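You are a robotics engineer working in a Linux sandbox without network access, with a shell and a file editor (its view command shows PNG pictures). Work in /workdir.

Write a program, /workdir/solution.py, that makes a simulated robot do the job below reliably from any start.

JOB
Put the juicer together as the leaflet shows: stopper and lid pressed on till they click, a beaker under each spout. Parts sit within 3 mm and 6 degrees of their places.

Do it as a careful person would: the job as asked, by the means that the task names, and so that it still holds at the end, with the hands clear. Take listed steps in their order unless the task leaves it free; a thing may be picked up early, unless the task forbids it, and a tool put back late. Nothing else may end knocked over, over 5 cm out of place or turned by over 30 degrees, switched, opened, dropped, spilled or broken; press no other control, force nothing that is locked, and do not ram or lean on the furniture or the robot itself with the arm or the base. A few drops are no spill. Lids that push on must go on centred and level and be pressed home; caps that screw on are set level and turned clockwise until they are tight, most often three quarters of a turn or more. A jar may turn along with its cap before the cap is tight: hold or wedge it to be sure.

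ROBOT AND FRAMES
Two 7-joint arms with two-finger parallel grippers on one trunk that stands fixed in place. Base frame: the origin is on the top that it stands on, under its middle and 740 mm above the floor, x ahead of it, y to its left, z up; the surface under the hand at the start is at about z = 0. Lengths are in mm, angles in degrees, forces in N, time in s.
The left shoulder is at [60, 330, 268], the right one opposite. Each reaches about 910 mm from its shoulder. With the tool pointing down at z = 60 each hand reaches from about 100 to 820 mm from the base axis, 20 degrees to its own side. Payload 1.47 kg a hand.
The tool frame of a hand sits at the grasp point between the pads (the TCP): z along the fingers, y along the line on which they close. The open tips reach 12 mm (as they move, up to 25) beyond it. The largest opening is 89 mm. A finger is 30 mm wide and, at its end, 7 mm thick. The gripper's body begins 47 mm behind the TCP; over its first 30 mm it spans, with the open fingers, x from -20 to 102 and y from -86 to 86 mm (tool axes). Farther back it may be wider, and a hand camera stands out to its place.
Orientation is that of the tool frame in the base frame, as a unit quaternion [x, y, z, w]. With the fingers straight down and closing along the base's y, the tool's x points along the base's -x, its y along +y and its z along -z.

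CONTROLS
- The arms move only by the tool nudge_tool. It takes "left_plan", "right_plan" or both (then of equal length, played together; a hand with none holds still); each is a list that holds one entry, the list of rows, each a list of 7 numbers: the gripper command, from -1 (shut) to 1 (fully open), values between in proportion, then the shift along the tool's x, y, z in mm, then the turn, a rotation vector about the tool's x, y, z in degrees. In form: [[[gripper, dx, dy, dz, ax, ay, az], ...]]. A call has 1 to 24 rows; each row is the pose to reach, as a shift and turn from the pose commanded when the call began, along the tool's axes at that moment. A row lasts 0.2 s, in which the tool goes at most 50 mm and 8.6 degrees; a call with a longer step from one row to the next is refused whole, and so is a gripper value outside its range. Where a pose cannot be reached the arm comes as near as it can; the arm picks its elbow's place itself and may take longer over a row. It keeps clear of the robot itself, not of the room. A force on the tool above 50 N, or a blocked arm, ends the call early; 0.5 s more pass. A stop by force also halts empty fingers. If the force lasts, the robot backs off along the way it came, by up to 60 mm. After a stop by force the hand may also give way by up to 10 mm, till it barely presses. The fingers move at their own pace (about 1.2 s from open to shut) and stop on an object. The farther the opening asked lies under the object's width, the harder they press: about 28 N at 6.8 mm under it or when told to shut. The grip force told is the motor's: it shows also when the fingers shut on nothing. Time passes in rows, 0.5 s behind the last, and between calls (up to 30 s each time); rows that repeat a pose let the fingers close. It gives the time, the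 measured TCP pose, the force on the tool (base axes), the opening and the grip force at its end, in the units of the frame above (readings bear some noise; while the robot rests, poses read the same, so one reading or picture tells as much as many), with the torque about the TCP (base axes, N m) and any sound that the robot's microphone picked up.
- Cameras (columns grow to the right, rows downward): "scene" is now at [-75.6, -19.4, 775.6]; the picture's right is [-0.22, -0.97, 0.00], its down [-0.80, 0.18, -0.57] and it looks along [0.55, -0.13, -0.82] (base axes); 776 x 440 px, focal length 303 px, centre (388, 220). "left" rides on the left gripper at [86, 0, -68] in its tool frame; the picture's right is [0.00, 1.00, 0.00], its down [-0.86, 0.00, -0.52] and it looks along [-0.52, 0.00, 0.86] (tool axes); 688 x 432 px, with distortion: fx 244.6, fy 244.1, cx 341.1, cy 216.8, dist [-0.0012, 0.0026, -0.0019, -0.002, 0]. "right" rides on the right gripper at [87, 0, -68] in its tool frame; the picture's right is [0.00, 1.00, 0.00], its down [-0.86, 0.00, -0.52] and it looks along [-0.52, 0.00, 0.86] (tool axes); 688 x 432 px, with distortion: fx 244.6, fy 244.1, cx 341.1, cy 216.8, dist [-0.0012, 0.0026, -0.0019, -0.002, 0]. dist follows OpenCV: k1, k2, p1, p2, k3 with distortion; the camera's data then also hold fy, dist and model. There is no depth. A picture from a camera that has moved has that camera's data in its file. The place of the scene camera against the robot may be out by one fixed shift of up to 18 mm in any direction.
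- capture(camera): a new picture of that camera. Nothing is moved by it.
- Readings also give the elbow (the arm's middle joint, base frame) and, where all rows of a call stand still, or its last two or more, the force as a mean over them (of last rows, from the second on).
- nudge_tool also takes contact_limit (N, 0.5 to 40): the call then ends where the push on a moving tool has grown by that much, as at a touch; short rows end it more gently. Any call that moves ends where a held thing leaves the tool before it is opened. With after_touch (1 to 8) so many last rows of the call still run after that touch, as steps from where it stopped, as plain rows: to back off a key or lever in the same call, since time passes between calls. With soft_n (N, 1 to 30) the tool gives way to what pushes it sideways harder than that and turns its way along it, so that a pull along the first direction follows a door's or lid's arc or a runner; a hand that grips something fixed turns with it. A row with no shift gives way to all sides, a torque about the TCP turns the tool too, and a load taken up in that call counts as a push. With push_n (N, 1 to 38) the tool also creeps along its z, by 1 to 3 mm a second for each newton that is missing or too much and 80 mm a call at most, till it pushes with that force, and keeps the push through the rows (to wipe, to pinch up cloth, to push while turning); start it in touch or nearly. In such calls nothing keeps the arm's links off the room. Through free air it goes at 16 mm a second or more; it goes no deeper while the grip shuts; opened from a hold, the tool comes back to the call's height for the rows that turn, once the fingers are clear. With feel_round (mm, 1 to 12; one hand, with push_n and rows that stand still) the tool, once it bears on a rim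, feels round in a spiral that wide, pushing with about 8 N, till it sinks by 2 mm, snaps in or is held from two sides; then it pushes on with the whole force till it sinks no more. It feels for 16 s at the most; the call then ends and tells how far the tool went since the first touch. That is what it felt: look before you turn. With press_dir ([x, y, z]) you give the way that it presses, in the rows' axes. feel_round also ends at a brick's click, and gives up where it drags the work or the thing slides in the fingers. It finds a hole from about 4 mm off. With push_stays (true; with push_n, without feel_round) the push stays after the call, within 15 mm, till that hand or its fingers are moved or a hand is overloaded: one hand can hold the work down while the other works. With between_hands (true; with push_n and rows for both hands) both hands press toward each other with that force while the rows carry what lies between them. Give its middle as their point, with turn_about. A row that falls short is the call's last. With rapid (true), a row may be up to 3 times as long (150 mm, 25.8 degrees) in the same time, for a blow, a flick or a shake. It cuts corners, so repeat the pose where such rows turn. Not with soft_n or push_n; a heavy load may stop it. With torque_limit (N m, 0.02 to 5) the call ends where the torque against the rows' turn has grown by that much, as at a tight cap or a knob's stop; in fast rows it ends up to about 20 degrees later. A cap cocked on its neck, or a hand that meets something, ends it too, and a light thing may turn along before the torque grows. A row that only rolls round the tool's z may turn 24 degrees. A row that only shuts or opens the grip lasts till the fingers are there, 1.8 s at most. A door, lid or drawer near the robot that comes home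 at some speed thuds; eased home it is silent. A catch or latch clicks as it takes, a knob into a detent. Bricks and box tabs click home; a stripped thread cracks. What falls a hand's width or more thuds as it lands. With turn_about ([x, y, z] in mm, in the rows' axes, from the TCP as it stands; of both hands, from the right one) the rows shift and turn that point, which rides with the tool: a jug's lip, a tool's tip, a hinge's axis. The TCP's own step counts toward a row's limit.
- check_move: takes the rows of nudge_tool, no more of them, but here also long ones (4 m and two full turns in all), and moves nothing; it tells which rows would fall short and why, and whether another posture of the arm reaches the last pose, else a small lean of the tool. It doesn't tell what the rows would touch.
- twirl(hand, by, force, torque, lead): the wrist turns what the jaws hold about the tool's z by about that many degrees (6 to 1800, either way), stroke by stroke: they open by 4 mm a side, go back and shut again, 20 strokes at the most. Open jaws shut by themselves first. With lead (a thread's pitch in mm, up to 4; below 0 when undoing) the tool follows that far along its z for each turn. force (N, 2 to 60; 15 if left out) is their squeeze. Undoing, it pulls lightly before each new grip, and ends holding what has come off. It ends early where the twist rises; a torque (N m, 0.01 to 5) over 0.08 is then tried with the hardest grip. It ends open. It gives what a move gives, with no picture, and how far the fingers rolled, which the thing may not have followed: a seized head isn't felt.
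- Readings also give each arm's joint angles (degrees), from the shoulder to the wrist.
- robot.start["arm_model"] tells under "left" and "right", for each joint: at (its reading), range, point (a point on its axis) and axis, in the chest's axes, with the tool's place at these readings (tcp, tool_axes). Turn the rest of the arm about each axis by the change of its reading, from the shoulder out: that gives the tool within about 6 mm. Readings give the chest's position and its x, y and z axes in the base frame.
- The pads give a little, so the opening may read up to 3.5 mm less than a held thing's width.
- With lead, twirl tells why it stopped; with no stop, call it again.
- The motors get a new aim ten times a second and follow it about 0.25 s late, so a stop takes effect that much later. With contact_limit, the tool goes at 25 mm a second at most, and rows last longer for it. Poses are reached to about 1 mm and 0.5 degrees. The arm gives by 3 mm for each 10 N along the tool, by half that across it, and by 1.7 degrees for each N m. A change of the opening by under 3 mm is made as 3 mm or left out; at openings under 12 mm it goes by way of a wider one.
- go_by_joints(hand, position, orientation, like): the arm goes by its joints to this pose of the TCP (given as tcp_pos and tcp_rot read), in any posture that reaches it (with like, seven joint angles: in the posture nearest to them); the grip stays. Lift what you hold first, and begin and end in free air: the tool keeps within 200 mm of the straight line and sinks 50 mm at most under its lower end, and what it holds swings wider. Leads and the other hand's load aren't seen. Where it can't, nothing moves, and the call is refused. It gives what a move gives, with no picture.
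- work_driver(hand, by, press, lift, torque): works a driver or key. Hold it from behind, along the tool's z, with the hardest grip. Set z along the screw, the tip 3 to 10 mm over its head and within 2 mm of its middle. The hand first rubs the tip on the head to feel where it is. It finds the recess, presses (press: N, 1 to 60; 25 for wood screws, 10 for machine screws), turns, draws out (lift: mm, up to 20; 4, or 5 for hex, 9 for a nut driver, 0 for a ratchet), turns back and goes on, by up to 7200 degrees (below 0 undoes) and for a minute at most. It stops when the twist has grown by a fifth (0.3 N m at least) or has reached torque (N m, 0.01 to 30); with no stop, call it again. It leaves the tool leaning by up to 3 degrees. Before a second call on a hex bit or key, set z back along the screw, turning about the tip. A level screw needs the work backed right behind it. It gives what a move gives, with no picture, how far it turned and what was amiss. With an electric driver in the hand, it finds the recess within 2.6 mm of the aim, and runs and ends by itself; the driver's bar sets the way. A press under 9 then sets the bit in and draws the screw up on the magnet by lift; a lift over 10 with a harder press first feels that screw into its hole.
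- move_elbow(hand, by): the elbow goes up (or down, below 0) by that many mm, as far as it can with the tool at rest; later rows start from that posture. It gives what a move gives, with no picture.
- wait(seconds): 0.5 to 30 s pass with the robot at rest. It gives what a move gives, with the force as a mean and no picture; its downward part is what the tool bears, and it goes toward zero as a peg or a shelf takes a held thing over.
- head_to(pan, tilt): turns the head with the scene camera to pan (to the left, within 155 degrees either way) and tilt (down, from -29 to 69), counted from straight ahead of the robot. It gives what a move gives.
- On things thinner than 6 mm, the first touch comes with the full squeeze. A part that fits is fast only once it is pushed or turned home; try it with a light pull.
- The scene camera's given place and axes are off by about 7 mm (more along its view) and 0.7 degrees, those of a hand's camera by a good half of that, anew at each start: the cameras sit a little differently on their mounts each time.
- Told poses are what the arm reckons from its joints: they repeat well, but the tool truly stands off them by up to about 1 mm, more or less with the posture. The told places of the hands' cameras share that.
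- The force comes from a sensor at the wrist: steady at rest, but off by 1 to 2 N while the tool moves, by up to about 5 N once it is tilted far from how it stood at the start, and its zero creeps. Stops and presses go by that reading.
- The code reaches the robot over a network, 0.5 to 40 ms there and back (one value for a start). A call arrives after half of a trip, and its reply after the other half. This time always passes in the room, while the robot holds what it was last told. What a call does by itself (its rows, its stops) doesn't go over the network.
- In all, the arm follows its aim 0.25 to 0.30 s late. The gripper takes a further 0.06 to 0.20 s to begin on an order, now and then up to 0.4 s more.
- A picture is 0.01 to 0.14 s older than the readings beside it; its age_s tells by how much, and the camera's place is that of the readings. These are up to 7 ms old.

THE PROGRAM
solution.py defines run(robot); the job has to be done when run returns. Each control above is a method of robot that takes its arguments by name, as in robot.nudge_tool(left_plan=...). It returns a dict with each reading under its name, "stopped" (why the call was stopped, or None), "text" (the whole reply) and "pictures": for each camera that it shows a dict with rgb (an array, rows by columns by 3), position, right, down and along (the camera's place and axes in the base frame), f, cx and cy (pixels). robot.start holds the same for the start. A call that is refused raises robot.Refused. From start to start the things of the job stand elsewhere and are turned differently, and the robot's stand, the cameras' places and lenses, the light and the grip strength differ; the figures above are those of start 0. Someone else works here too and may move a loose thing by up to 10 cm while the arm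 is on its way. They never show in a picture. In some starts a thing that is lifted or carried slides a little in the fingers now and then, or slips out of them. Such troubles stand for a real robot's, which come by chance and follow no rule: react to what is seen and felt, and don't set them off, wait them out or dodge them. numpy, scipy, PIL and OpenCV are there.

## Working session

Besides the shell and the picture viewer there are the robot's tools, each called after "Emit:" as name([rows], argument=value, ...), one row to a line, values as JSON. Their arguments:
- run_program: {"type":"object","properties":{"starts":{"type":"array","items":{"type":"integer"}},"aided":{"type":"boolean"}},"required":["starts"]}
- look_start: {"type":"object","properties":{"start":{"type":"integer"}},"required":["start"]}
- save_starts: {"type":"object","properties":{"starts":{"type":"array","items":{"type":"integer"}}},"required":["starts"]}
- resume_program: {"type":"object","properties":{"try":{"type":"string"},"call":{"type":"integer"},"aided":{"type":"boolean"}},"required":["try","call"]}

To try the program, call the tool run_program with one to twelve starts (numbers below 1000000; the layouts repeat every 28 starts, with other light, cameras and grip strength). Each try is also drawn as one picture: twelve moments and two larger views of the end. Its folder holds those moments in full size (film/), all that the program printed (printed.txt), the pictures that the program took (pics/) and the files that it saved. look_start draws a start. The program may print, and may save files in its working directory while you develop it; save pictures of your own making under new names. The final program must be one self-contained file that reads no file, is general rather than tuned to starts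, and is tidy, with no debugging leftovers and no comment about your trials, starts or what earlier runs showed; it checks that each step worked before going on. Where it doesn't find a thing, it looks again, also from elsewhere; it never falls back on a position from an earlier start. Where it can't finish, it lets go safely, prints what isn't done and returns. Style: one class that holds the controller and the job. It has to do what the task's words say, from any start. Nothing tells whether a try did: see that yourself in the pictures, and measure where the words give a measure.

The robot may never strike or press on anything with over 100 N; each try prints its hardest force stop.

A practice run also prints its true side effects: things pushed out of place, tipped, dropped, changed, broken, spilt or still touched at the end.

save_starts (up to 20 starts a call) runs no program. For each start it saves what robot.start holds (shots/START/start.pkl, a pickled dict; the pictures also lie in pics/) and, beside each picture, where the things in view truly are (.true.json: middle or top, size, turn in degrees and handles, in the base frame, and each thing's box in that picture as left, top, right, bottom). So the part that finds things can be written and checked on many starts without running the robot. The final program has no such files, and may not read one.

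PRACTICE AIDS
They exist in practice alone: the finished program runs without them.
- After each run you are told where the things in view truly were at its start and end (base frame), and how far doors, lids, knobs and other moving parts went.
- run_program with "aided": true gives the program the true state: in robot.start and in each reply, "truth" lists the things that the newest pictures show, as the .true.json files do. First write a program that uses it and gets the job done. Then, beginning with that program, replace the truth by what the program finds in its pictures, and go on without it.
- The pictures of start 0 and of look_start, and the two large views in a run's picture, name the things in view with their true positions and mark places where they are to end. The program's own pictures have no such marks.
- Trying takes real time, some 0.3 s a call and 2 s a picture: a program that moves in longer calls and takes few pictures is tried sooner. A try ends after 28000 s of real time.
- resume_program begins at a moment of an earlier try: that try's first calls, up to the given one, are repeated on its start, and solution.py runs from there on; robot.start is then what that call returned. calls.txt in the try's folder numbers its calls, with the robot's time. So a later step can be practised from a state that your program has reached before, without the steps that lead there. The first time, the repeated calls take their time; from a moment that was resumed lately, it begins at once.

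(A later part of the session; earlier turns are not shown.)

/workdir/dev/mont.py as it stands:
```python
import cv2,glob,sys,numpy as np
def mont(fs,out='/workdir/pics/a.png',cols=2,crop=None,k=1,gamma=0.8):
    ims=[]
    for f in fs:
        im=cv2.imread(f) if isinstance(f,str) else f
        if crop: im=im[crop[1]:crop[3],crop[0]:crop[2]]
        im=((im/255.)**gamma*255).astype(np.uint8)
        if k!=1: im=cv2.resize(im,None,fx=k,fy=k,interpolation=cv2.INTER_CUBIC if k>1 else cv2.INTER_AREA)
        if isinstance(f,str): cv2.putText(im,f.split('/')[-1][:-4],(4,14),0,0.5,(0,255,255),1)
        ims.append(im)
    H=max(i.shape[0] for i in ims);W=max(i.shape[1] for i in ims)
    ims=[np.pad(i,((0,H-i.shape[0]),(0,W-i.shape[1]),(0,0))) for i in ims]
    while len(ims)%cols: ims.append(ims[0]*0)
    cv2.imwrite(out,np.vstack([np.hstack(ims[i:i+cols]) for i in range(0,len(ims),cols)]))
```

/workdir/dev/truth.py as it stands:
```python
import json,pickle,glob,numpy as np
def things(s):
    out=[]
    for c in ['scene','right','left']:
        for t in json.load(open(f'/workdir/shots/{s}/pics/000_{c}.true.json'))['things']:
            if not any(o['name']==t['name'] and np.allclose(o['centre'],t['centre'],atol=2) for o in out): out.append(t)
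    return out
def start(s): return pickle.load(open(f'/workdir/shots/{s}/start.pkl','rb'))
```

View /workdir/runs/030_start287/film.png

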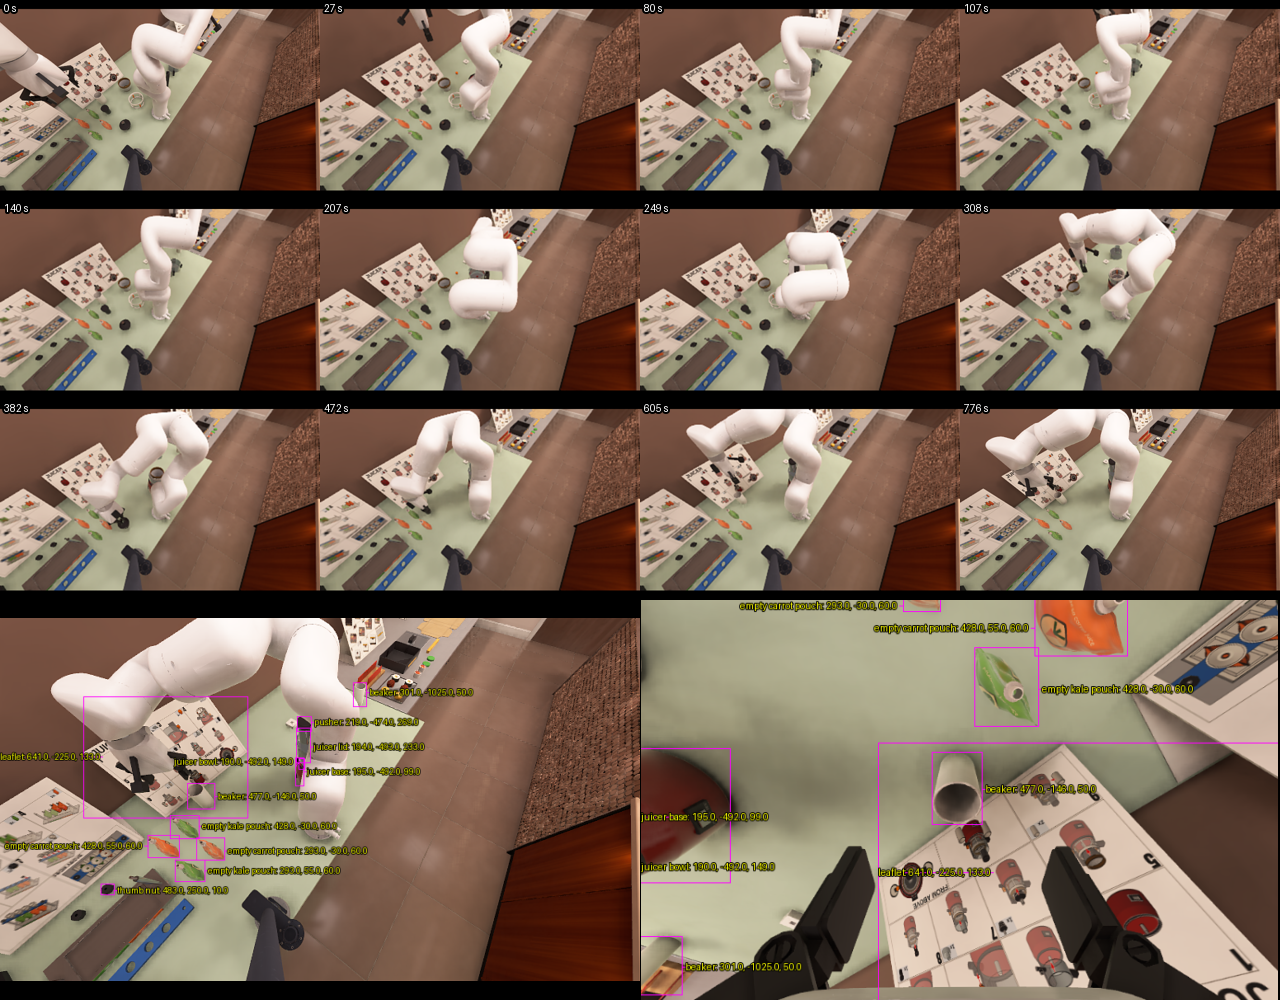

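```bash
cd /workdir; sed -n 1,45p runs/030_start287/dbg.txt | cut -c1-900; sed -n 28,50p runs/030_start287/calls.txt | cut -c1-250
```

```text
[30] recognise holder 0.17@[  63.8 -372.     8. ]t0 0.17@[  98.6 -348.6    8. ]t0 0.19@[ 106.2 -312.3    8. ]t0
[30] survey wall [745, 895] {'right': array([-1.2, -0.3, -2.4, -0.2,  0.3, -0.2]), 'left': array([-0.9, -2.1,  0.3, -0.1,  0.2, -0.1])}
[30]      base 0.75@[ 198.2 -490.2   99. ]t0 154.5 next []
[30]      stopper 0.89@[ 452.3 -519.    13. ]t0 -0.0 next [-0.19, -0.42, -0.52]
[30]      strainer 0.80@[ 417.3 -345.5   42.5]t0 -0.0 next []
[30]      beaker 0.76@[ 477.4 -146.2   50. ]t0 -0.0 next [0.17, 0.19, 0.2, 0.15]
[30]      auger 0.70@[ 187.6 -104.5   49. ]t0 -0.0 next [0.28, 0.24]
[30]      cage 0.66@[ 251.9 -293.5   35.5]t0 161.8 next [0.25, 0.24, 0.08]
[30]      pusher 0.66@[ 375.5 -106.8   39. ]t0 0.0 next [0.21, 0.29, 0.4]
[30]      bowl 0.63@[ 216.7 -784.1   31. ]t0 120.7 next [0.31, 0.17, 0.03]
[30]      lid 0.59@[ 461.9 -832.5   57.5]t0 -112.2 next [0.24, 0.15]
[30]      beaker 0.44@[  299.7 -1021.8    50. ]t0 -0.0 next [0.17, 0.19, 0.2, 0.15]
[30]      leaflet [ 545.4 -221.1] -2.8
[30]      leaflet [546.5 294.5] 0.0
[30] shift 62 [(241, array([-22.6,  10.8])), (299, array([-39.7,  18.9])), (227, array([-24.1,   6.7])), (253, array([-42.4,  11.7])), (118, array([-24.9,   2.4])), (223, array([-43.8,   4.2])), (112, array([-24.9,  -2. ])), (111, array([-43.9,  -3.5])), (111, array([-24.2,  -6.3])), (112, array([-42.6, -11. ])), (111, array([-22.7, -10.4])), (112, array([-40. , -18.3])), (26, array([22.7, 10.4])), (14, array([40. , 18.3])), (31, array([20.6, 14.2])), (19, array([36.2, 24.9])), (188, array([10.8, 22.6])), (315, array([18.9, 39.7])), (295, array([-2. , 24.9])), (473, array([-3.5, 43.9])), (301, array([-6.3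, 24.2])), (499, array([-11. ,  42.6])), (299, array([-10.4,  22.7])), (493, array([-18.3,  40. ])), (291, array([-14.2,  20.6])), (454, array([-24.9,  36.2])), (276, array([-17.5,  17.8])), (411, array([-30.9,  31.4])), (258, array([-20.4,  14.5])), (354, array([-35.8,  25.5]))]
[36] track base r [36] fit 0.51 w 1616 [ 0.   0.2  0.   0.  -0.  -0. ]
[37] track base r [37] fit 0.53 w 1617 [ 0.1 -0.1  0.   0.   0.   0. ]
[73] recognise holder 0.13@[  65.5 -304.3    8. ]t0 0.11@[  71.2 -375.4    8. ]t0 0.15@[  87.9 -337.4    8. ]t0
[73] survey wall [745, 895] {'right': array([-1.3, -0.3, -2.4, -0.2,  0.3, -0.2]), 'left': array([-0.9, -2.2,  0.5, -0.2,  0.1, -0.1])}
[73]      base 0.80@[ 198.4 -490.3   99. ]t0 126.0 next []
[73]      stopper 0.90@[ 452.3 -519.1   13. ]t0 -0.0 next [-0.33, -0.44, -0.46]
[73]      strainer 0.83@[ 417.3 -345.3   42.5]t0 0.0 next []
[73]      beaker 0.77@[ 477.5 -146.6   50. ]t0 -0.0 next [0.11, 0.16, 0.19, 0.26, 0.45, 0.46, 0.29, 0.33]
[73]      auger 0.73@[ 187.5 -104.9   49. ]t0 -0.0 next [0.2, 0.26]
[73]      pusher 0.72@[ 375.6 -106.7   39. ]t0 -0.0 next [0.21, 0.4, 0.38]
[73]      lid 0.56@[ 462.  -833.5   57.5]t0 -108.4 next [0.28, 0.18]
[73]      bowl 0.56@[ 217.  -783.5   31. ]t0 120.1 next [0.16, 0.04, 0.26]
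[73]      cage 0.56@[ 252.2 -293.5   35.5]t0 162.1 next [0.25, 0.25, 0.25]
[73]      beaker 0.50@[  299.8 -1028.8    50. ]t0 -0.0 next [0.11, 0.16, 0.19, 0.26, 0.45, 0.46, 0.29, 0.33]
[73]      leaflet [ 545.  -220.4] -2.8
[73]      leaflet [546.5 293.5] 0.0
[73] shift 251 [(464, array([-22.8,  10.8])), (720, array([-40.,  19.])), (438, array([-24.3,   6.7])), (628, array([-42.6,  11.8])), (404, array([-25.1,   2.4])), (531, array([-44. ,   4.2])), (366, array([-25.2,  -1.9])), (444, array([-44.1,  -3.4])), (195, array([10.5, 22.6])), (184, array([18.7, 39.8])), (317, array([ 6.4, 24.1])), (248, array([11.5, 42.4])), (354, array([ 2.1, 24.9])), (413, array([ 4. , 43.8])), (392, array([-2.2, 25. ])), (498, array([-3.7, 43.9])), (427, array([-6.5, 24.2])), (599, array([-11.3,  42.6])), (454, array([-10.6,  22.8])), (694, array([-18.5,  40.1])), (471, array([-14.4,  20.6])), (761, array([-25.2,  36.3])), (476, array([-17.8,  17.9])), (772, array([-31.1,  31.4])), (477, array([-20.6,  14.6])), (774, array([-36.1,  25.6]))]
[73] plan bowl taking [  2.  313.2] setting [  0.  311.7]
[73]   -> right 2.0 lean 0 True
[78] track bowl r [78] fit 0.68 w 1663 [-0.  -0.2 -0.  -0.  -0.   0.1]
[81] track bowl r [81] fit 0.62 w 1702 [ 0.1  0.2  0.  -0.  -0.  -0.2]
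[86] held bowl gap 5.1 first 0.91 [ 0.1 -0.4 -0.1  0.4 -0.5 -0.1]
[90] held bowl gap 5.1 steady 0.86 [ 0.1  0.2 -0.4 -1.3 -0.1 -0. ]
[90] carry bowl 0.0 turn 0 [ 0.  0. 38.] [ 0.  0. 38.]
[94] held bowl gap 5.1 steady 0.81 [ 0.  -0.6  0.3 -0.2  0.   0. ]
[94] track base r [94] fit 0.79 w 1012 [-0.1 -0.8 -0.   0.  -0.  -0.1]
[99] set bowl short [0.  0.1 0.5] [-0.6, 0.0, -1.0]
[104] track base r [104] fit 0.77 w 1000 [ 0.  -0.1 -0.  -0.   0.  -0.1]
[104] track bowl r [104] fit 0.70 w 1445 [ 0.5 -0.2 -0.5 -0.5 -0.6  0.5]
[104] sits bowl 1 [ 0.5 -0.2 -0.5] tilt 0.8 turn 0.6
28 45.4 s capture
29 47.8 s go_by_joints
30 47.8 s capture
31 80.4 s go_by_joints
32 82.4 s go_by_joints
33 84.9 s nudge_tool
34 87.3 s go_by_joints
35 88.5 s go_by_joints
36 88.5 s capture
37 88.6 s capture
38 89.5 s nudge_tool
39 90.4 s nudge_tool
40 91.2 s nudge_tool
41 91.9 s nudge_tool
42 93.8 s go_by_joints
43 96.2 s go_by_joints
44 98.6 s go_by_joints
45 101.0 s go_by_joints
46 101.9 s go_by_joints
47 103.6 s nudge_tool
48 103.7 s capture
49 105.5 s go_by_joints
50 105.6 s capture
```

```bash
cd /workdir; cat dev/t41.py; grep -n -E "PUSHES|RIB|SHOVE|def pushes" -A0 src/*.py | head -30; sed -n '/^PUSHES/,/^RAKING/p' src/b_model.py; sed -n '/^def pushes/,/^def /p' src/*.py
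```

```text
import pickle,sys,numpy as np
np.set_printoptions(precision=1,suppress=True,linewidth=200,legacy='1.25')
run,a,b=sys.argv[1],int(sys.argv[2]),int(sys.argv[3])
P,L=pickle.load(open(f'/workdir/runs/{run}/log.pkl','rb'))
for l in L:
    if a<=l[0]<=b: print(l[0],l[1][0],l[6][:3,3],'err',l[3],'F',np.array(l[5]))
src/b_model.py:132:PUSHES = {'beaker': Record(opening=28, force=6, behind=26.2, height=50),
--
src/b_model.py:137:RIB = 15                                        # how far the rib under the tower stands out from the base
src/b_model.py:138:SHOVE = 44                                      # how far a thing may be pushed out of the way
--
src/b_model.py:324:def pushes(kind, end, headings, lengths):
--
src/b_model.py:326:    push, frames = PUSHES[kind], upright(*end[:2, 3], 0, headings)[:, None]
--
src/d_job.py:640:        how = how or PUSHES[kind]
--
src/d_job.py:668:            clear = [end for end in start @ upright(x=np.arange(SHOVE - 4, 0, -2))
src/d_job.py:669:                     if distance(beakers, 'holder', end).min() > 4 and norm(end[:3, 3] - origin) < SHOVE]
--
src/d_job.py:702:        for turn, length in product(range(0, 360, 10), (25, SHOVE)) if now > 18 else ():
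--
src/d_job.py:706:            tools = end @ upright(y=RIB * (abs(wrap(heading + 90 - yaw_of(end))) < 5)) @ inverse(end) @ tools
PUSHES = {'beaker': Record(opening=28, force=6, behind=26.2, height=50),
          'base': Record(opening=18, force=36, behind=76.1, height=55),
          'holder': Record(opening=0, force=15)}
RAKING = Record(opening=0, force=8)             # any part that lies where no hand can take it
def pushes(kind, end, headings, lengths):
    """Pushes of a round thing along headings, each with all leans: its poses before and after, and the tool's after."""
    push, frames = PUSHES[kind], upright(*end[:2, 3], 0, headings)[:, None]
    starts = frames @ upright(x=-np.reshape(lengths, (-1, 1))) @ inverse(frames) @ end
    side = np.sign(PUSH_LEANS)
    tools = (frames @ upright(-push.behind, 0, push.height) @ tool_pose((0, 0, 0), 90 + 90 * side, PUSH_LEANS)
             @ upright(-12 * side, 0, 3 - tip_reach(push.opening)))
    return np.repeat(starts[:, 0], len(side), 0), np.tile(end, (tools[..., 0, 0].size, 1, 1)), np.vstack(tools)


# ---------------------------------------------------------------- the arms

def read_arm(start, hand):
```

```bash
cd /workdir; cat /tmp/t8a.txt; python3 dev/t41.py 030_start287 33 43; grep -H "shift" runs/*_start{7,35,63,147,175,203,231,259}/dbg.txt 2>/dev/null | sed -E 's/array//g' | cut -c1-1200; ls runs/030_start287/pics | head -40
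```

```text
0 R SHOVEr9[-40.   0.] T132 SHIFTr3[ 17. -41.] T3 bowl:r1/-15 stop:r5/0 cage:r7/0 stra:r7/0 auge:r1/-15 lid:r0/0 push:r1/0 beak:r1/-15>PUSHr3 beak:r5/-30 83s
7 R T247 SHIFTr31[36. 26.] T3 bowl:r9/0 stop:r17/-30 cage:r9/0 stra:r7/0 auge:r1/-15 lid:r9/0 push:r1/0 beak:r2/-30>PUSHr4 beak:r20/-30 41s
34 r [  96.7 -539.6  259.7] err [-0.1  0.5 -0.2 -0.1 -0.1 -0.1] F [-0.3  0.5  0.1]
35 r [  97.7 -536.6  150.3] err [-0.  -0.5  0.4  0.2 -0.  -0.1] F [-1.4 -0.4  0.7]
38 r [  97.7 -536.5  150.3] err [-0.  -0.4  0.4  0.  -0.  -0.2] F [-1.2 -0.4  0.4]
40 r [  97.5 -536.1  150.8] err [-0.2 -0.   0.9 -0.1  0.2 -0.2] F [-1.9 -1.9 -1.2]
41 r [  97.5 -536.1  150.8] err [-0.2 -0.   0.9 -0.1  0.2 -0.2] F [-2.1 -1.8 -1.4]
42 r [  96.4 -540.9  260.3] err [-0.  -0.1 -0.5 -0.2  0.1 -0. ] F [-0.4  0.3  0. ]
43 r [ 255.7 -537.5  328.7] err [ 0.4  0.2 -0.1  0.1  0.1  0.1] F [-0.6  0.2 -0.2]
runs/018_start63/dbg.txt:[30] shift 10 []
runs/020_start147/dbg.txt:[30] shift 111 [(220, ([ 1.7, 24.9])), (225, ([ 3. , 43.9])), (226, ([-6.9, 24. ])), (295, ([-12.2,  42.3])), (237, ([-14.7,  20.2])), (367, ([-25.9,  35.6])), (239, ([-20.7,  14. ])), (367, ([-36.5,  24.6])), (225, ([-24.3,   6. ])), (287, ([-42.7,  10.6]))]
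runs/023_start175/dbg.txt:[30] shift 110 [(234, ([-14.6,  20.3])), (357, ([-25.7,  35.7])), (235, ([-17.9,  17.4])), (364, ([-31.5,  30.7])), (235, ([-20.7,  14.1])), (361, ([-36.4,  24.8])), (231, ([-22.8,  10.3])), (336, ([-40.1,  18.1])), (225, ([-24.2,   6.2])), (292, ([-42.6,  10.8])), (222, ([-24.9,   1.9])), (252, ([-43.9,   3.3])), (29, ([10.3, 22.8])), (23, ([18.1, 40.1])), (215, ([ 6.2, 24.2])), (132, ([10.8, 42.6])), (221, ([ 1.9, 24.9])), (222, ([ 3.3, 43.9])), (220, ([-2.5, 24.9])), (242, ([-4.4, 43.8])), (222, ([-6.8, 24.1])), (279, ([-11.9,  42.3])), (228, ([-10.9,  22.5])), (322, ([-19.1,  39.6]))]
runs/023_start175/dbg.txt:[75] shift 12 []
runs/025_start203/dbg.txt:[30] shift 110 [(232, ([-14.7,  20.2])), (355, ([-25.8,  35.6])), (234, ([-18. ,  17.4])), (360, ([-31.6,  30.6])), (234, ([-20.7,  14. ])), (357, ([-36.5,  24.6])), (230, ([-22.8,  10.2])), (328, ([-40.2,  17.9])), (223, ([-24.3,   6.1])), (284, ([-42.7,  10.7])), (221, ([-24.9,   1.8])), (247, ([-43.9,   3.1])), (30, ([10.2, 22.8])), (25, ([17.9, 40.2])), (215, ([ 6.1, 24.3])), (133, ([10.7, 42.7])), (221, ([ 1.8, 24.9])), (222, ([ 3.1, 43.9])), (221, ([-2.6, 24.9])), (244, ([-4.6, 43.8])), (222, ([-6.9, 24. ])), (282, ([-12.1,  42.3])), (228, ([-10.9,  22.5])), (324, ([-19.2,  39.6]))]
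runs/025_start203/dbg.txt:[75] shift 12 []
runs/027_start231/dbg.txt:[30] shift 250 [(470, ([-14.7,  20.3])), (761, ([-25.8,  35.6])), (473, ([-18. ,  17.4])), (771, ([-31.6,  30.6])), (473, ([-20.7,  14. ])), (768, ([-36.4,  24.7])), (460, ([-22.8,  10.2])), (714, ([-40.2,  18. ])), (434, ([-24.2,   6.1])), (622, ([-42.7,  10.7])), (400, ([-24.9,   1.8])), (522, ([-43.9,   3.1])), (135, ([20.3, 14.7])), (17, ([35.6, 25.8])), (195, ([10.2, 22.8])), (186, ([18. , 40.2])), (317, ([ 6.1, 24.2])), (251, ([10.7, 42.7])), (354, ([ 1.8, 24.9])), (417, ([ 3.1, 43.9])), (392, ([-2.6, 24.9])), (502, ([-4.5, 43.8])), (427, ([-6.8, 24. ])), (600, ([-12.1,  42.3])), (454, ([-10.9,  22.5])), (695, ([-19.2,  39.6]))]
runs/027_start231/dbg.txt:[78] shift 6 []
runs/027_start231/dbg.txt:[102] shift 3 []
runs/028_start259/dbg.txt:[30] shift 252 [(475, ([-14.6,  20.3])), (767, ([-25.8,  35.7])), (478, ([-17.9,  17.4])), (779, ([-31.6,  30.6])), (478, ([-20.7,  14. ])), (775, ([-36.4,  24.7])), (465, ([-22.8,  10.2])), (722, ([-40.2,  18. ])), (439, ([-24.2,   6.1])), (630, ([-42.7,  10.8])), (405, ([-24.9,   1.8])), (529, ([-43.9,   3.2])), (138, ([20.3, 14.6])), (18, ([35.7, 25.8])), (197, ([10.2, 22.8])), (188, ([18. , 40.2])), (320, ([ 6.1, 24.2])), (252, ([10.8, 42.7])), (357, ([ 1.8, 24.9])), (419, ([ 3.2, 43.9])), (395, ([-2.5, 24.9])), (506, ([-4.5, 43.8])), (431, ([-6.8, 24. ])), (603, ([-12. ,  42.3])), (458, ([-10.9,  22.5])), (699, ([-19.2,  39.6]))]
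runs/028_start259/dbg.txt:[80] shift 6 []
000_left.json
000_left.png
000_right.json
000_right.png
000_scene.json
000_scene.png
006_right.json
006_right.png
008_right.json
008_right.png
011_right.json
011_right.png
013_right.json
013_right.png
016_right.json
016_right.png
018_right.json
018_right.png
025_left.json
025_left.png
027_left.json
027_left.png
030_left.json
030_left.png
032_left.json
032_left.png
035_left.json
035_left.png
037_left.json
037_left.png
045_right.json
045_right.png
046_right.json
046_right.png
059_right.json
059_right.png
061_right.json
061_right.png
064_right.json
064_right.png
```

```bash
cd /workdir; cat dev/t71.py | head -60; sed -n 1,140p src/b_model.py
```

```text
from dv import *
import dv, truth as TR
np.set_printoptions(precision=0,legacy='1.25')
class D: log=staticmethod(lambda *a: None)
dv.D=D
class R: pass
def state(run,n,m):
    P,L=pickle.load(open(f'/workdir/runs/{run}/log.pkl','rb')); e=[p for p in P if p['n']<=n][-1]
    r=R(); r.start=TR.start(int(run.split('start')[1])%28); j=JuicerJob(r)
    T=[body(f,STANDING,k) for k,f in e['things']]
    j.base=[t for t in T if t.kind=='base'][0]; j.leaflets=[t for t in T if t.kind=='leaflet']
    for t in without(T,j.base,*j.leaflets):
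        if on_table(t.kind,t.pose): j.loose.append(t)
        else: j.placed[next(s for s in STEPS if s[0]==t.kind)]=t; j.base.riders.append(t)
    j.heights,w=pickle.load(open(f'/workdir/runs/{run}/map{m}.pkl','rb'))[:2]; j.walls=list(np.ravel(w)); j.room=clutter_room(j.heights)
    return j
if __name__=='__main__':
    j=state('029_start275',370,2); part=j.begin(STEPS[4]); print(middle('auger',part.pose),part.pose[:3,2]*100)
    i0=(np.array([100,240])-[GROUND[0].start,GROUND[1].start])//10
    print('     ',*[f'{y:3d}' for y in range(240,500,10)])
    for a in range(24): print(f'{100+10*a:4d} ',*[f'{h:3.0f}' for h in j.heights[i0[0]+a,i0[1]:i0[1]+26]])
    for j.slack in (0,3.5):
      for part.grip in FALLEN_GRIPS['auger']:
        c=j.taking_costs(part,part.pose); o=grasps(part)
        for s,h in enumerate(HANDS):
            arm=j.arms[h]; shell=hand_points(part.grip.come,tip_reach(part.grip.width))
            for i in np.argsort(c[s])[:3]:
                t=(part.pose@o.tools[i])[None]; q,miss=solve(arm,t); sp=link_spheres(arm,q); pts=carry(t,shell); th=without(j.things(),part)
                print(j.slack,part.grip.at[2],h,round(c[s,i]),'z',t[0,:3,2]*100,'strain',strain(arm,q,miss),'link',j.crowding(sp[:,SWINGING],LINK_RADII[SWINGING],th,6,30),j.hemming(h,sp[:,LOWER_ARM],LINK_RADII[LOWER_ARM]),'hand',j.crowding(pts,0,th,1,12),j.hemming(h,pts,0))

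# ---------------------------------------------------------------- the parts

def shape(lathes, boxes=(), spots=(), flanks=(), lines=()):
    """A part as turned profiles (x, y, [(radius, height), ...]), boxes, and spots of colour when it stands or lies."""
    walls = [(x, y, *a, *b) for x, y, profile in lathes for a, b in zip(profile, profile[1:])]
    rings = [(x, y, *point) for x, y, profile in lathes for point in dict.fromkeys(profile) if point[0]]
    lines = list(lines) + [(c[i], c[i | bit]) for c in map(corners, boxes)
                           for i in range(8) for bit in (1, 2, 4) if not i & bit]
    return Record(walls=walls, rings=rings, lines=lines, boxes=list(boxes), spots=spots, flanks=flanks or spots)


def streak(start, end, count):
    return np.linspace(start, end, count)


# A part's frame stands under its axis. The tower of the base, the key of the bowl and the tab of the lid
# lie along +y, the juice spout along +x and the wipers of the cage along x.
SHAPES = {
    'base': shape([(0, 0, [(73, 0), (74, 82), (65.5, 118), (65.5, 126), (61.5, 126), (58.6, 118), (0, 118)]),
                   (0, 0, [(6.6, 118), (6.6, 148), (0, 148)])],
                  [(-17, 17, 66, 87.7, 118, 198), (-15, 15, 74, 86, 20, 118)],
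                  [('red', circle(35, 119, count=16)), ('dark', streak((-12, 83, 199), (12, 83, 199), 8))]),
    'bowl': shape([(0, 0, [(8.3, 4), (54.4, 4), (56.4, 62), (59.5, 62), (57.8, 0)]),
                   (87, 0, [(10.5, 27), (10.5, 40.2), (7.8, 40.2), (7.8, 27)])],
                  [(-4.5, 4.5, 59.4, 75.3, 8, 54.7), (-105, -59.4, -15, 15, 9, 31)],
                  [('dark', streak((-70, 0, 32), (-100, 0, 32), 6)), ('dark', streak((0, 65, 55), (0, 71, 55), 3)),
                   ('dark', streak((66, 0, 28), (102, 0, 28), 6)), ('glass', circle(30, 5, count=12))]),
    'stopper': shape([(0, 0, [(0, 0), (6, 0), (6.5, 10), (10.9, 10), (10.8, 25.5), (0, 25.5)])],
                     spots=[('orange', circle(6, 26, count=8)), ('orange', circle(11.2, 18, count=8))]),
    'cage': shape([(0, 0, [(53.4, 55), (53.6, 71), (50.3, 71), (49.3, 55)]),
                   (0, 0, [(51.5, 0), (53, 8.7), (46.9, 8.7), (46.7, 0)])],
                  spots=[('white', circle(52, 71.1, count=24))]
                  + [('orange', streak((x, 0, 14), (x, 0, 50), 12)) for x in (-50, 50)],
                  lines=[carry(upright(yaw=yaw), np.array([(50, y, 12), (50, y, 52)]))
                         for yaw in range(0, 360, 60) for y in (-3.5, 3.5)]),
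    'strainer': shape([(0, 0, [(31.2, 0), (47.6, 65.8), (47.7, 85), (43.8, 85), (44, 65.8), (29.3, 0)])],
                      spots=[('brown', circle(45.7, 85.1))]),
    'auger': shape([(0, 0, [(0, 0), (23.4, 0), (36, 52), (8.9, 72), (9, 96.5), (0, 98)])],
                   spots=[('dark', circle(24, 62, count=16))]),
    'lid': shape([(0, 0, [(64.5, 0), (60.1, 52.6), (0, 52.6)]),
                  (0, -28, [(23.1, 52.6), (23.2, 115), (20.7, 115)])],
                 [(-4.5, 4.5, 64, 75.6, 4, 22)],
                 [('red', streak((0, 67, 22.1), (0, 73, 22.1), 4)), ('glass', circle(45, 53, count=12))]),
    'pusher': shape([(0, 0, [(0, 0), (18.1, 0), (19.4, 60), (24.8, 60), (24.5, 77.3), (0, 77.3)])],
                    spots=[('dark', circle(r, z, count=12)) for r, z in ((20, 78), (25, 68), (19.5, 25))]),
    'beaker': shape([(0, 0, [(0, 0), (25.6, 0), (28.6, 100), (25.8, 100), (23, 4), (0, 4)])],
                    spots=[('white', circle(27.2, 100.1))], flanks=[('white', circle(29, z)) for z in (30, 70)]),
    'holder': shape([], [(-22.5, 22.5, -22.5, 22.5, 0, 16)], [('white', circle(16, 16.1, count=12))]),
    'leaflet': shape([], [(0, 1, -210, 210, 0, 301)]),
}

# The outline of the wide open fingers in the tool's frame, by which a hand camera is set true.
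SHAPES['fingers'] = shape([], lines=[np.multiply(line, (1, side, 1)) for side in (-1, 1) for line in (
    [(-14.5, 44.5, 8), (-14.5, 44.5, -23)], [(-12, 44.5, 10.2), (12, 44.5, 10.2)], [(15, 52, 10), (15, 52, -3)],
    [(15, 52.8, -7), (15, 52.8, -26)], [(-15, 48, -28.4), (-15, 51, -28.4)])])

# The circle by which a part is first spotted: its height and radius, and a colour and the radius it shows at.
MARKS = {
    'base': (126, 65, 'red', 35), 'bowl': (4, 54.4, 'glass', 30), 'stopper': (25.5, 10.8, 'orange', 6),
    'cage': (71, 52, 'white', 52), 'strainer': (85, 45.7, 'brown', 45.7), 'auger': (52, 36, 'dark', 24),
    'lid': (52.6, 60, 'glass', 45), 'pusher': (77.3, 24.5, 'dark', 16), 'beaker': (100, 27.2, 'white', 27.2),
    'holder': (16, 24, 'white', 16),
}

# What a hand has to keep clear of: tubes (x, y, inner and outer radius, z from, to) and boxes.
SOLIDS = {
    'base': ([(0, 0, 0, 74, 0, 92), (0, 0, 0, 71, 92, 108), (0, 0, 0, 67, 108, 126), (0, 0, 0, 7, 126, 148)],
             [(-17, 17, 66, 88, 20, 198), (-25, 25, -86, -66, 20, 66)]),
    'bowl': ([(0, 0, 55.5, 59.5, 0, 62), (0, 0, 0, 58, 0, 4), (87, 0, 0, 10.5, 27, 40)],
             [(-4.5, 4.5, 59, 75.5, 8, 55), (-105, -59, -15, 15, 9, 31), (59, 107, -9.5, 9.5, 8.5, 27.5)]),
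    'stopper': ([(0, 0, 0, 11, 0, 26)], []),
    'cage': ([(0, 0, 49.5, 53.6, 0, 71)], []),
    'strainer': ([(0, 0, 43.8, 47.7, 50, 85), (0, 0, 0, 43, 28, 50), (0, 0, 0, 37, 0, 28)], []),
    'auger': ([(0, 0, 0, 9, 70, 98), (0, 0, 0, 24, 60, 70), (0, 0, 0, 37, 0, 60)], []),
    'lid': ([(0, -28, 0, 23.2, 52, 115), (0, 0, 0, 63, 0, 52.6)], [(-4.5, 4.5, 60, 76, 0, 22)]),
    'pusher': ([(0, 0, 0, 25, 60, 78), (0, 0, 0, 19.5, 0, 60)], []),
    'beaker': ([(0, 0, 25.6, 28.6, 0, 100)], []),
    'holder': ([], [(-22.5, 22.5, -22.5, 22.5, 0, 16)]),
    'leaflet': ([], [(-4, 170, -212, 212, -3, 305)]),
    'column': ([(0, 0, 0, 80, 0, 210)], []),
    'post': ([(0, 0, 0, 47, 0, 105), (0, 0, 0, 26, 105, 800)], []),
}


def hold(height, depth, gaps, leans, radius=0, y=0):
    """A way to hold a part: across it, or by a pinch at some radius, with the hand leaning either way from its axis.

    The gaps are the width between the pads and the openings to come and to leave with.
    """
    return Record(at=(0, y, height), depth=depth, width=gaps[0], come=gaps[1], leave=gaps[2],
                  leans=sorted({side * lean for lean in leans for side in (-1, 1)}), radii=sorted({-radius, radius}))


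# How a part is taken.
GRIPS = {
    'bowl': hold(52, 20, (5.5, 24, 17), (0, 15), radius=56.7),
    'stopper': hold(19, 13, (21.5, 40, 31), (0, 15, 30, 45)),
    'cage': hold(63, 16, (6, 22, 16), (0, 10), radius=50.7),
    'strainer': hold(78, 14, (6, 22, 16), (0, 8), radius=44.4),
    'auger': hold(88, 19, (18, 38, 30), (0, 15, 30, 45, 65, 85)),
    'lid': hold(100, 30, (47, 68, 60), (0, 15, 30, 45, 65), y=-28),
    'pusher': hold(69, 26, (49, 68, 62), (0, 15, 30, 45, 65)),
    'beaker': hold(87, 26, (56, 74, 68), (0, 15, 30, 45, 60, 75)),
}

# And how when it has fallen over.
FALLEN_GRIPS = {
    'stopper': [hold(17, 0, (21.5, 42, 34), (60,)), hold(22, 8, (21.5, 42, 31), (75, 90, 105)),
                hold(9.5, 12, (21.5, 42, 34), (150,))],
    'cage': [hold(63, 16, (7.5, 26, 20), (0, 15, 30, 45), radius=50.7),
             hold(6, 14, (8, 26, 20), (150, 165, 180), radius=49.5)],
    'strainer': [hold(77, 16, (7.5, 26, 20), (0, 15, 30, 45), radius=44.4),
                 hold(6, 20, (71, 89, 85), range(60, 166, 15))],
    'auger': [hold(88, 19, (18, 38, 30), range(30, 106, 15)), hold(45, 20, (72, 89, 85), range(45, 136, 15))],
    'pusher': [hold(69, 22, (49, 68, 62), range(30, 106, 15)), hold(30, 20, (38, 60, 52), range(60, 151, 15))],
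    'beaker': [hold(80, 26, (56, 76, 68), range(30, 91, 15)), hold(40, 26, (54, 76, 68), range(45, 151, 15))],
}

# How a part that has fallen over can lie: two points (radius, height) of its outline that touch the table.
LYING = {
    'stopper': [((10.9, 10), (10.8, 25.5)), ((10.8, 25.5), (0, 25.5))],
    'cage': [((53, 9), (53.6, 71))],
    'strainer': [((31.2, 0), (47.6, 65.8)), ((47.7, 85), (0, 85))],
    'auger': [((23.4, 0), (37, 50)), ((37, 50), (9, 96))],
    'pusher': [((18.1, 0), (24.8, 60)), ((24.5, 77.3), (0, 77.3))],
    'beaker': [((25.6, 0), (28.6, 100))],
}

# How a thing is pushed: the opening, and the force at which the hand gives up.
# A round thing is pushed with the corners of both finger tips, so far behind its axis and so high.
PUSHES = {'beaker': Record(opening=28, force=6, behind=26.2, height=50),
          'base': Record(opening=18, force=36, behind=76.1, height=55),
          'holder': Record(opening=0, force=15)}
RAKING = Record(opening=0, force=8)             # any part that lies where no hand can take it
PUSH_LEANS = np.array([-50, -40, -30, -20, -10, -3, 3, 12, 25, 40, 55, 70])
RIB = 15                                        # how far the rib under the tower stands out from the base
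SHOVE = 44                                      # how far a thing may be pushed out of the way

# The leaflet's steps: the part, what it sits on and where, and from how high above that it goes down.
```

```bash
cd /workdir; sed -n '/^def size_up(/,/^def size_up_holder/p' src/c_vis.py; sed -n '/^def turn_fits/,/^def /p;/^def settle/,/^def /p;/^def agreement/,/^def /p;/^def turn_by_tab/,/^def /p' src/c_vis.py
```

```text
def size_up(pictures, kind, x, y, others):
    """A part stood at a place and turned to fit the best pictures of it, with its fit and those sightings."""
    thing = body(upright(x, y), STANDING, kind)
    near = [picture for picture in pictures if norm(picture.told[:3, 3] - [x, y, 0]) < 720]
    tried = [(picture, *best_shift([picture], thing, others, 7)) for picture in near]
    tried = [(picture, body(frame, STANDING, kind), weight) for picture, frame, _, weight in tried if weight > 25]
    tried.sort(key=lambda entry: -entry[2])
    yaw, thing.fit, thing.views = 0, 0, []
    if kind in PERIOD and tried:
        turns = [(*turn_fits(picture, view, others), weight) for picture, view, weight in tried[:4]]
        yaw = turns[0][0][sum(weight * fit for _, fit, weight in turns).argmax()]
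    total = 1e-6
    for picture, view, _ in tried:
        view.pose = view.prior @ upright(yaw=yaw)
        view.pose, fit, weight = best_shift([picture], view, others, 3)
        thing.views.append((picture, view, fit))
        thing.fit, total = thing.fit + fit * weight ** 2, total + weight ** 2
    thing.fit /= total
    believe(thing, upright(x, y, 0, yaw), STANDING)
    return thing


def settle(things, others, cameras):
    """Fits newly spotted things to all the pictures in which they showed well, and judges each anew."""
    good = [(picture, thing, view) for thing in things for picture, view, fit in thing.views if fit >= 0.6 * thing.fit]
    if good:
        pairs = [(picture, thing, match(picture, view, without(others, thing), 2)) for picture, thing, view in good]
        adjust(pairs, 15, cameras)
        adjust(pairs, 4, cameras)
        refine([(picture, thing) for picture, thing, _ in good], others, (2, 1.5), cameras)
    for thing in things:
        thing.fit = judge([picture for picture, _, _ in thing.views], thing, others)


def size_up_holder(pictures, place, others):
def agreement(picture, thing, others, frames):
    """How well a thing's edges and colours would fit a picture at each of several poses near its own.

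    The fit runs up to one. With it comes the length of edge, in pixels, that it is judged by.
    """
    points, steps = edges_in_sight(picture, thing, others)
    if len(points) < 8:
        return np.zeros(len(frames)), 0
    pixels, normals, length = trace(picture, frames, points, steps)
    length = np.minimum(length.mean(0), 6)
    edges = aligned(picture, pixels, normals) @ length / length.sum()
    colours = [np.ones((len(frames), 1))]
    if thing.kind in SOLIDS and not thing.riders and carry(thing.pose, part_points(thing.kind))[:, 2].min() < 4:
        for name, spots in SHAPES[thing.kind].flanks if has_fallen(thing) else SHAPES[thing.kind].spots:
            spots = carry(frames, spots[in_sight(picture, thing, spots, others)])
            colours.append(sample(picture.colours[name], project(picture, camera_of(picture), spots)))
    return edges * (0.4 + 0.6 * np.hstack(colours).mean(1)), length.sum()


def fits(pictures, thing, others, frames):
def turn_fits(picture, thing, others):
    """Turns of a thing about its axis, all round, and how well its edges and colours would fit a picture at each."""
    yaws, others = np.arange(0, PERIOD[thing.kind], 2.5), without(others, thing)
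    frames = thing.pose @ upright(yaw=yaws)
    fit = [agreement(picture, body(some[3], STANDING, thing.kind), others, some)[0] for some in in_lots(frames, 6)]
    tint = [sample(picture.colours[name], project(picture, camera_of(picture), carry(frames, spots))).mean(1)
            for name, spots in SHAPES[thing.kind].spots]
    return yaws, np.hstack(fit) + 0.3 * np.mean(tint, 0)


def match(picture, thing, others, reach):
def turn_by_tab(pictures, thing):
    """Turns a lid till its red tab is where pictures show it."""
    if thing.kind == 'lid':
        frames = thing.pose @ upright(y=-14) @ upright(yaw=np.arange(-12, 12.1, 0.2)) @ upright(y=14)
        tab = carry(frames, np.mgrid[-4.5:4.5:7j, 68:74:3j, 22:23].reshape(3, -1).T)
        red = np.mean([sample(picture.colours['red'], project(picture, camera_of(picture), tab)).mean(1)
                       for picture in pictures], 0)
        if red.max() > 0.5 / len(pictures):
            put(thing, frames[int(np.median(np.flatnonzero(red > 0.9 * red.max())))])
            thing.prior = thing.pose


def set_true(pictures):
def settle(things, others, cameras):
    """Fits newly spotted things to all the pictures in which they showed well, and judges each anew."""
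    good = [(picture, thing, view) for thing in things for picture, view, fit in thing.views if fit >= 0.6 * thing.fit]
    if good:
        pairs = [(picture, thing, match(picture, view, without(others, thing), 2)) for picture, thing, view in good]
        adjust(pairs, 15, cameras)
        adjust(pairs, 4, cameras)
        refine([(picture, thing) for picture, thing, _ in good], others, (2, 1.5), cameras)
    for thing in things:
        thing.fit = judge([picture for picture, _, _ in thing.views], thing, others)


def size_up_holder(pictures, place, others):
```

```bash
cd /workdir; cat dev/dv.py; cat dev/t63.py | head -40; grep -l "pics" dev/t*.py; cat dev/dbg.py | head -70
```

```text
import sys,json,glob,os,time,pickle
sys.path.insert(0,'/workdir/dev')
for _f in sorted(glob.glob('/workdir/src/[a-e]_*.py')): exec(compile(open(_f).read(),_f,'exec'),globals())
from mont import mont
import truth as TR
np.set_printoptions(precision=2,suppress=True,linewidth=160)
NAMES={'juicer base':'base','juicer bowl':'bowl','wiper cage':'cage','strainer':'strainer','auger':'auger','pusher':'pusher','beaker':'beaker','spout stopper':'stopper','juicer lid':'lid'}
OFF={'base':(0,5.4),'bowl':(1,8),'lid':(0,5.5)}
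def true_things(L):
    out=[]
    for t in (TR.things(L) if isinstance(L,int) else L):
        k=NAMES.get(t['name'])
        if k: out.append(body(upright(t['centre'][0],t['centre'][1],t['foot_top_z'][0],t['yaw'])@upright(*(-np.array(OFF.get(k,(0,0))))),STANDING,k))
    return out
CAM=np.eye(4); CAM[:3,:3]=Rotation.from_matrix(np.array([[0,1,0],[-0.857,0,-0.515],[-0.515,0,0.857]]).T).as_matrix(); CAM[:3,3]=[86.5,0,-68]; CAM=CAM@pose([0.04,-0.25,0.67],[-0.15,0,0])
def load(f,mounts,gap=88.8):
    d=json.load(open(f[:-4]+'.json')); d['rgb']=cv2.imread(f)[...,::-1]; h=f[:-4].split('_')[-1]
    T=pose(d['position']); T[:3,:3]=np.array([d['right'],d['down'],d['along']]).T
    p=develop(d,h,T@inverse(CAM),gap,mounts.setdefault(h,body(pose(),MOUNT))); p.name=f.split('/')[-1][:-4]; p.rgb=d['rgb']; return p
def colourise(ps):
    for h in {p.hand for p in ps}:
        t=table_colour([p for p in ps if p.hand==h])
        for p in ps:
            if p.hand==h: p.colours=colour_maps(p.image,t); p.table=t
def overlay(p,ts,others=(),size=450,pad=10,full=False,draw=True,gamma=0.7):
    uv=np.vstack([trace(p,t.pose,*edges_in_sight(p,t,list(ts)+list(others)))[0] for t in ts])
    if full or len(uv)<3: lo=np.zeros(2,int); hi=np.array(p.image.shape[1::-1])
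    else: lo=np.maximum(uv.min(0)-pad,0).astype(int); hi=np.minimum(uv.max(0)+pad,p.image.shape[1::-1]).astype(int)
    k=size/max(hi-lo)
    im=cv2.resize(p.rgb[lo[1]:hi[1],lo[0]:hi[0],::-1],None,fx=k,fy=k,interpolation=cv2.INTER_CUBIC)
    im=((im/255.)**gamma*255).astype(np.uint8)
    if draw:
        for q in uv: cv2.circle(im,tuple((((q-lo+0.5)*k-0.5)*16).astype(int)),14,(255,255,0),-1,cv2.LINE_AA,4)
    cv2.putText(im,p.name,(2,12),0,0.45,(0,255,255),1)
    return im
def runpic(run,n):
    """picture n of a debug run with its logged state"""
    P,L=pickle.load(open(f'/workdir/runs/{run}/log.pkl','rb')); i=[p['n'] for p in P].index(n); e=P[i]; f=sorted(glob.glob(f'/workdir/runs/{run}/pics/*.png'),key=lambda f:int(f.split('/')[-1].split('_')[0]))[3+i]
    M={e['hand']:body(e['mount'],MOUNT)}; p=load(f,M,e['gap']); p.tool=e['tool']; p.e=e
    if e['table'] is not None: p.colours=colour_maps(p.image,e['table'])
    p.things=[body(f,STANDING,k) for k,f in e['things']]; p.name=run[4:]+f' [{n}]'
    return p
from dv import *
np.set_printoptions(precision=1,legacy='1.25')
for kind in sys.argv[1].split(','):
  rows=[]
  for f in sorted(sum([glob.glob(f'/workdir/runs/{r}_*/log.pkl') for r in sys.argv[2:]],[])):
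    P,L=pickle.load(open(f,'rb'))
    for a,b in zip(P,P[1:]):
        if a['held'] and a['held'][0]==kind and not b['held']:
            fit=[x for x in b.get('fits',[]) if x[0]==kind]; held=[x for x in a.get('fits',[]) if x[0]==kind]
            before=[t for k,t in b['things'] if k==kind]
            if not fit or not held or before[0][2,3]<100: continue
            bs=[x for x in b['fits'] if x[0]=='base']; 
            if not bs: continue
            base=bs[0][1]
            H=held[-1][1]; T=a['tool']
            out=(T[:3,3]-H[:3,3])*(1,1,0); out/=norm(out); cam=T[:3,0]*(1,1,0); cam/=norm(cam)
            e=middle(kind,fit[0][1])-base[:3,3]
            tilt=np.degrees([H[:3,2]@out,H[:3,2]@cam])
            rows.append([e@out,e@cam]); print(kind,f.split('/')[3],np.array(rows[-1]),'tilt held',tilt,'side',round(float(T[:3,1]@out)), 'lean',round(float(tilt_of(T)-180)))
  print(np.mean(rows,0),np.std(rows,0))
dev/t1.py
dev/t15.py
dev/t16.py
dev/t17.py
dev/t18.py
dev/t2.py
dev/t3.py
dev/t32.py
dev/t35.py
dev/t39.py
dev/t4.py
dev/t5.py
dev/t6.py
dev/t60.py
dev/t61.py
dev/t62.py
dev/t75.py
dev/truth.py
import os, time, pickle, sys
os.environ['OMP_NUM_THREADS']='1'
cv2.setNumThreads(1)
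np.set_printoptions(precision=1,suppress=True,linewidth=200,legacy='1.25')
class D:
    n=0; t0=time.time(); pics=[]; land=[]; fails=0; out=None; stages=[]
    def log(*a):
        D.out=D.out or open('dbg.txt','w'); print(f'[{D.n}]',*a,file=D.out,flush=True)
    def call(j,c,a):
        D.n+=1; r=j.reading
        if r.get('stopped') and 'as much as was asked' not in r['stopped']: D.log('STOPPED',c,r['stopped'],j.tool(j.hand)[:3,3])
        if r.get('heard'): D.log('heard',r['heard'])
    def route(h,c,legs):
        if c>25: D.log("route",h,round(c,1),legs and [(len(l.joints),round(float(l.room.min()))) for l in legs])
    def landed(j,h,q=None):
        e=twist(j.tool(h)@inverse(j.aim[h])); e[:3]=j.tool(h)[:3,3]-j.aim[h][:3,3]; D.land.append((D.n,h,q is not None,e,j.joints(h),j.reading[h+'_contact_force'],j.tool(h)))
        if norm(e[:2])>2.5 or (q is not None and abs(q-j.joints(h)).max()>20): D.log('LANDED',h,e,j.joints(h),q)
    def look(j,p,reply):
        D.n+=1; p.n=D.n; p.gap=j.gap(p.hand)
        D.pics.append(dict(n=D.n,hand=p.hand,tool=p.tool,gap=p.gap,mount=p.mount.pose.copy(),things=[(t.kind,t.pose.copy()) for t in j.things()],held=j.held and (j.held.part.kind,j.held.place.copy(),j.held.pinch),table=j.table.get(p.hand),truth=reply.get("truth")))
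    def note(p,kind,frame,tag,fit):
        next(e for e in D.pics if e['n']==p.n).setdefault('fits',[]).append((kind,frame.copy(),tag,fit))
    def tracked(j,p,t,before,fit,w):
        D.log('track',t.kind+'+'*bool(t.riders),p.hand[0],f'[{p.n}] fit {fit:.2f} w {w:.0f}',twist(inverse(before)@t.pose)); D.note(p,t.kind,t.pose,'track',fit)
    def held(j,p,exp,tag,f):
        h=j.held; D.log('held',h.part.kind,f'gap {p.gap} {tag} {f:.2f}',twist(inverse(exp@h.pinch)@h.seen.pose@h.pinch)); D.note(p,h.part.kind,h.seen.pose,tag,f)
    def show(t): return f'{t.fit:.2f}@{middle(t.kind,t.pose)}t{tilt_of(t.pose):.0f}'
    def recognised(j,part,c): D.log('recognise',part.kind,*map(D.show,c))
    def measured(j,part,places):
        e=inverse(seat(j.goal))@part.pose; D.log('sits',part.kind,len(places),e[:3,3],f'tilt {tilt_of(e):.1f} turn {yaw_of(e):.1f}')
    def surveyed(j,c):
        D.log('survey wall',j.walls,{h:twist(m.pose) for h,m in j.mounts.items()})
        for t in j.things():
            if t in () or any(t is x for x in c): D.log('    ',t.kind,D.show(t),round(float(yaw_of(t.pose)),1),'next',[round(float(x.fit),2) for x in c if x.kind==t.kind and not any(x is y for y in j.things())])
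        for t in j.leaflets: D.log('    ',t.kind,t.pose[:2,3],round(float(yaw_of(t.pose)),1))
        pickle.dump((j.heights,j.walls,[(t.kind,t.pose) for t in j.things()],j.arms),open(f'map{j.tours}.pkl','wb'))
    def trouble(j,t):
        D.fails+=1; D.log('TROUBLE',t); D.save()
        if D.fails>MAXFAIL: raise SystemError('too many troubles')
    def save(): pickle.dump((D.pics,D.land),open('log.pkl','wb'))
    def stage(j,s):
        D.log('== done',s,'clock',j.reading['clock'],'real',round(time.time()-D.t0),'cpu',round(time.process_time())); D.save()
        D.log('   base',j.base.pose[:2,3],round(float(yaw_of(j.base.pose)),2))
        if s==STOPAFTER: raise SystemError('stop')
MAXFAIL=5; STOPAFTER=None
_run=run
def run(robot):
    try: _run(robot)
    except SystemError as e: print('ABORT',e)
    finally: D.save()
```

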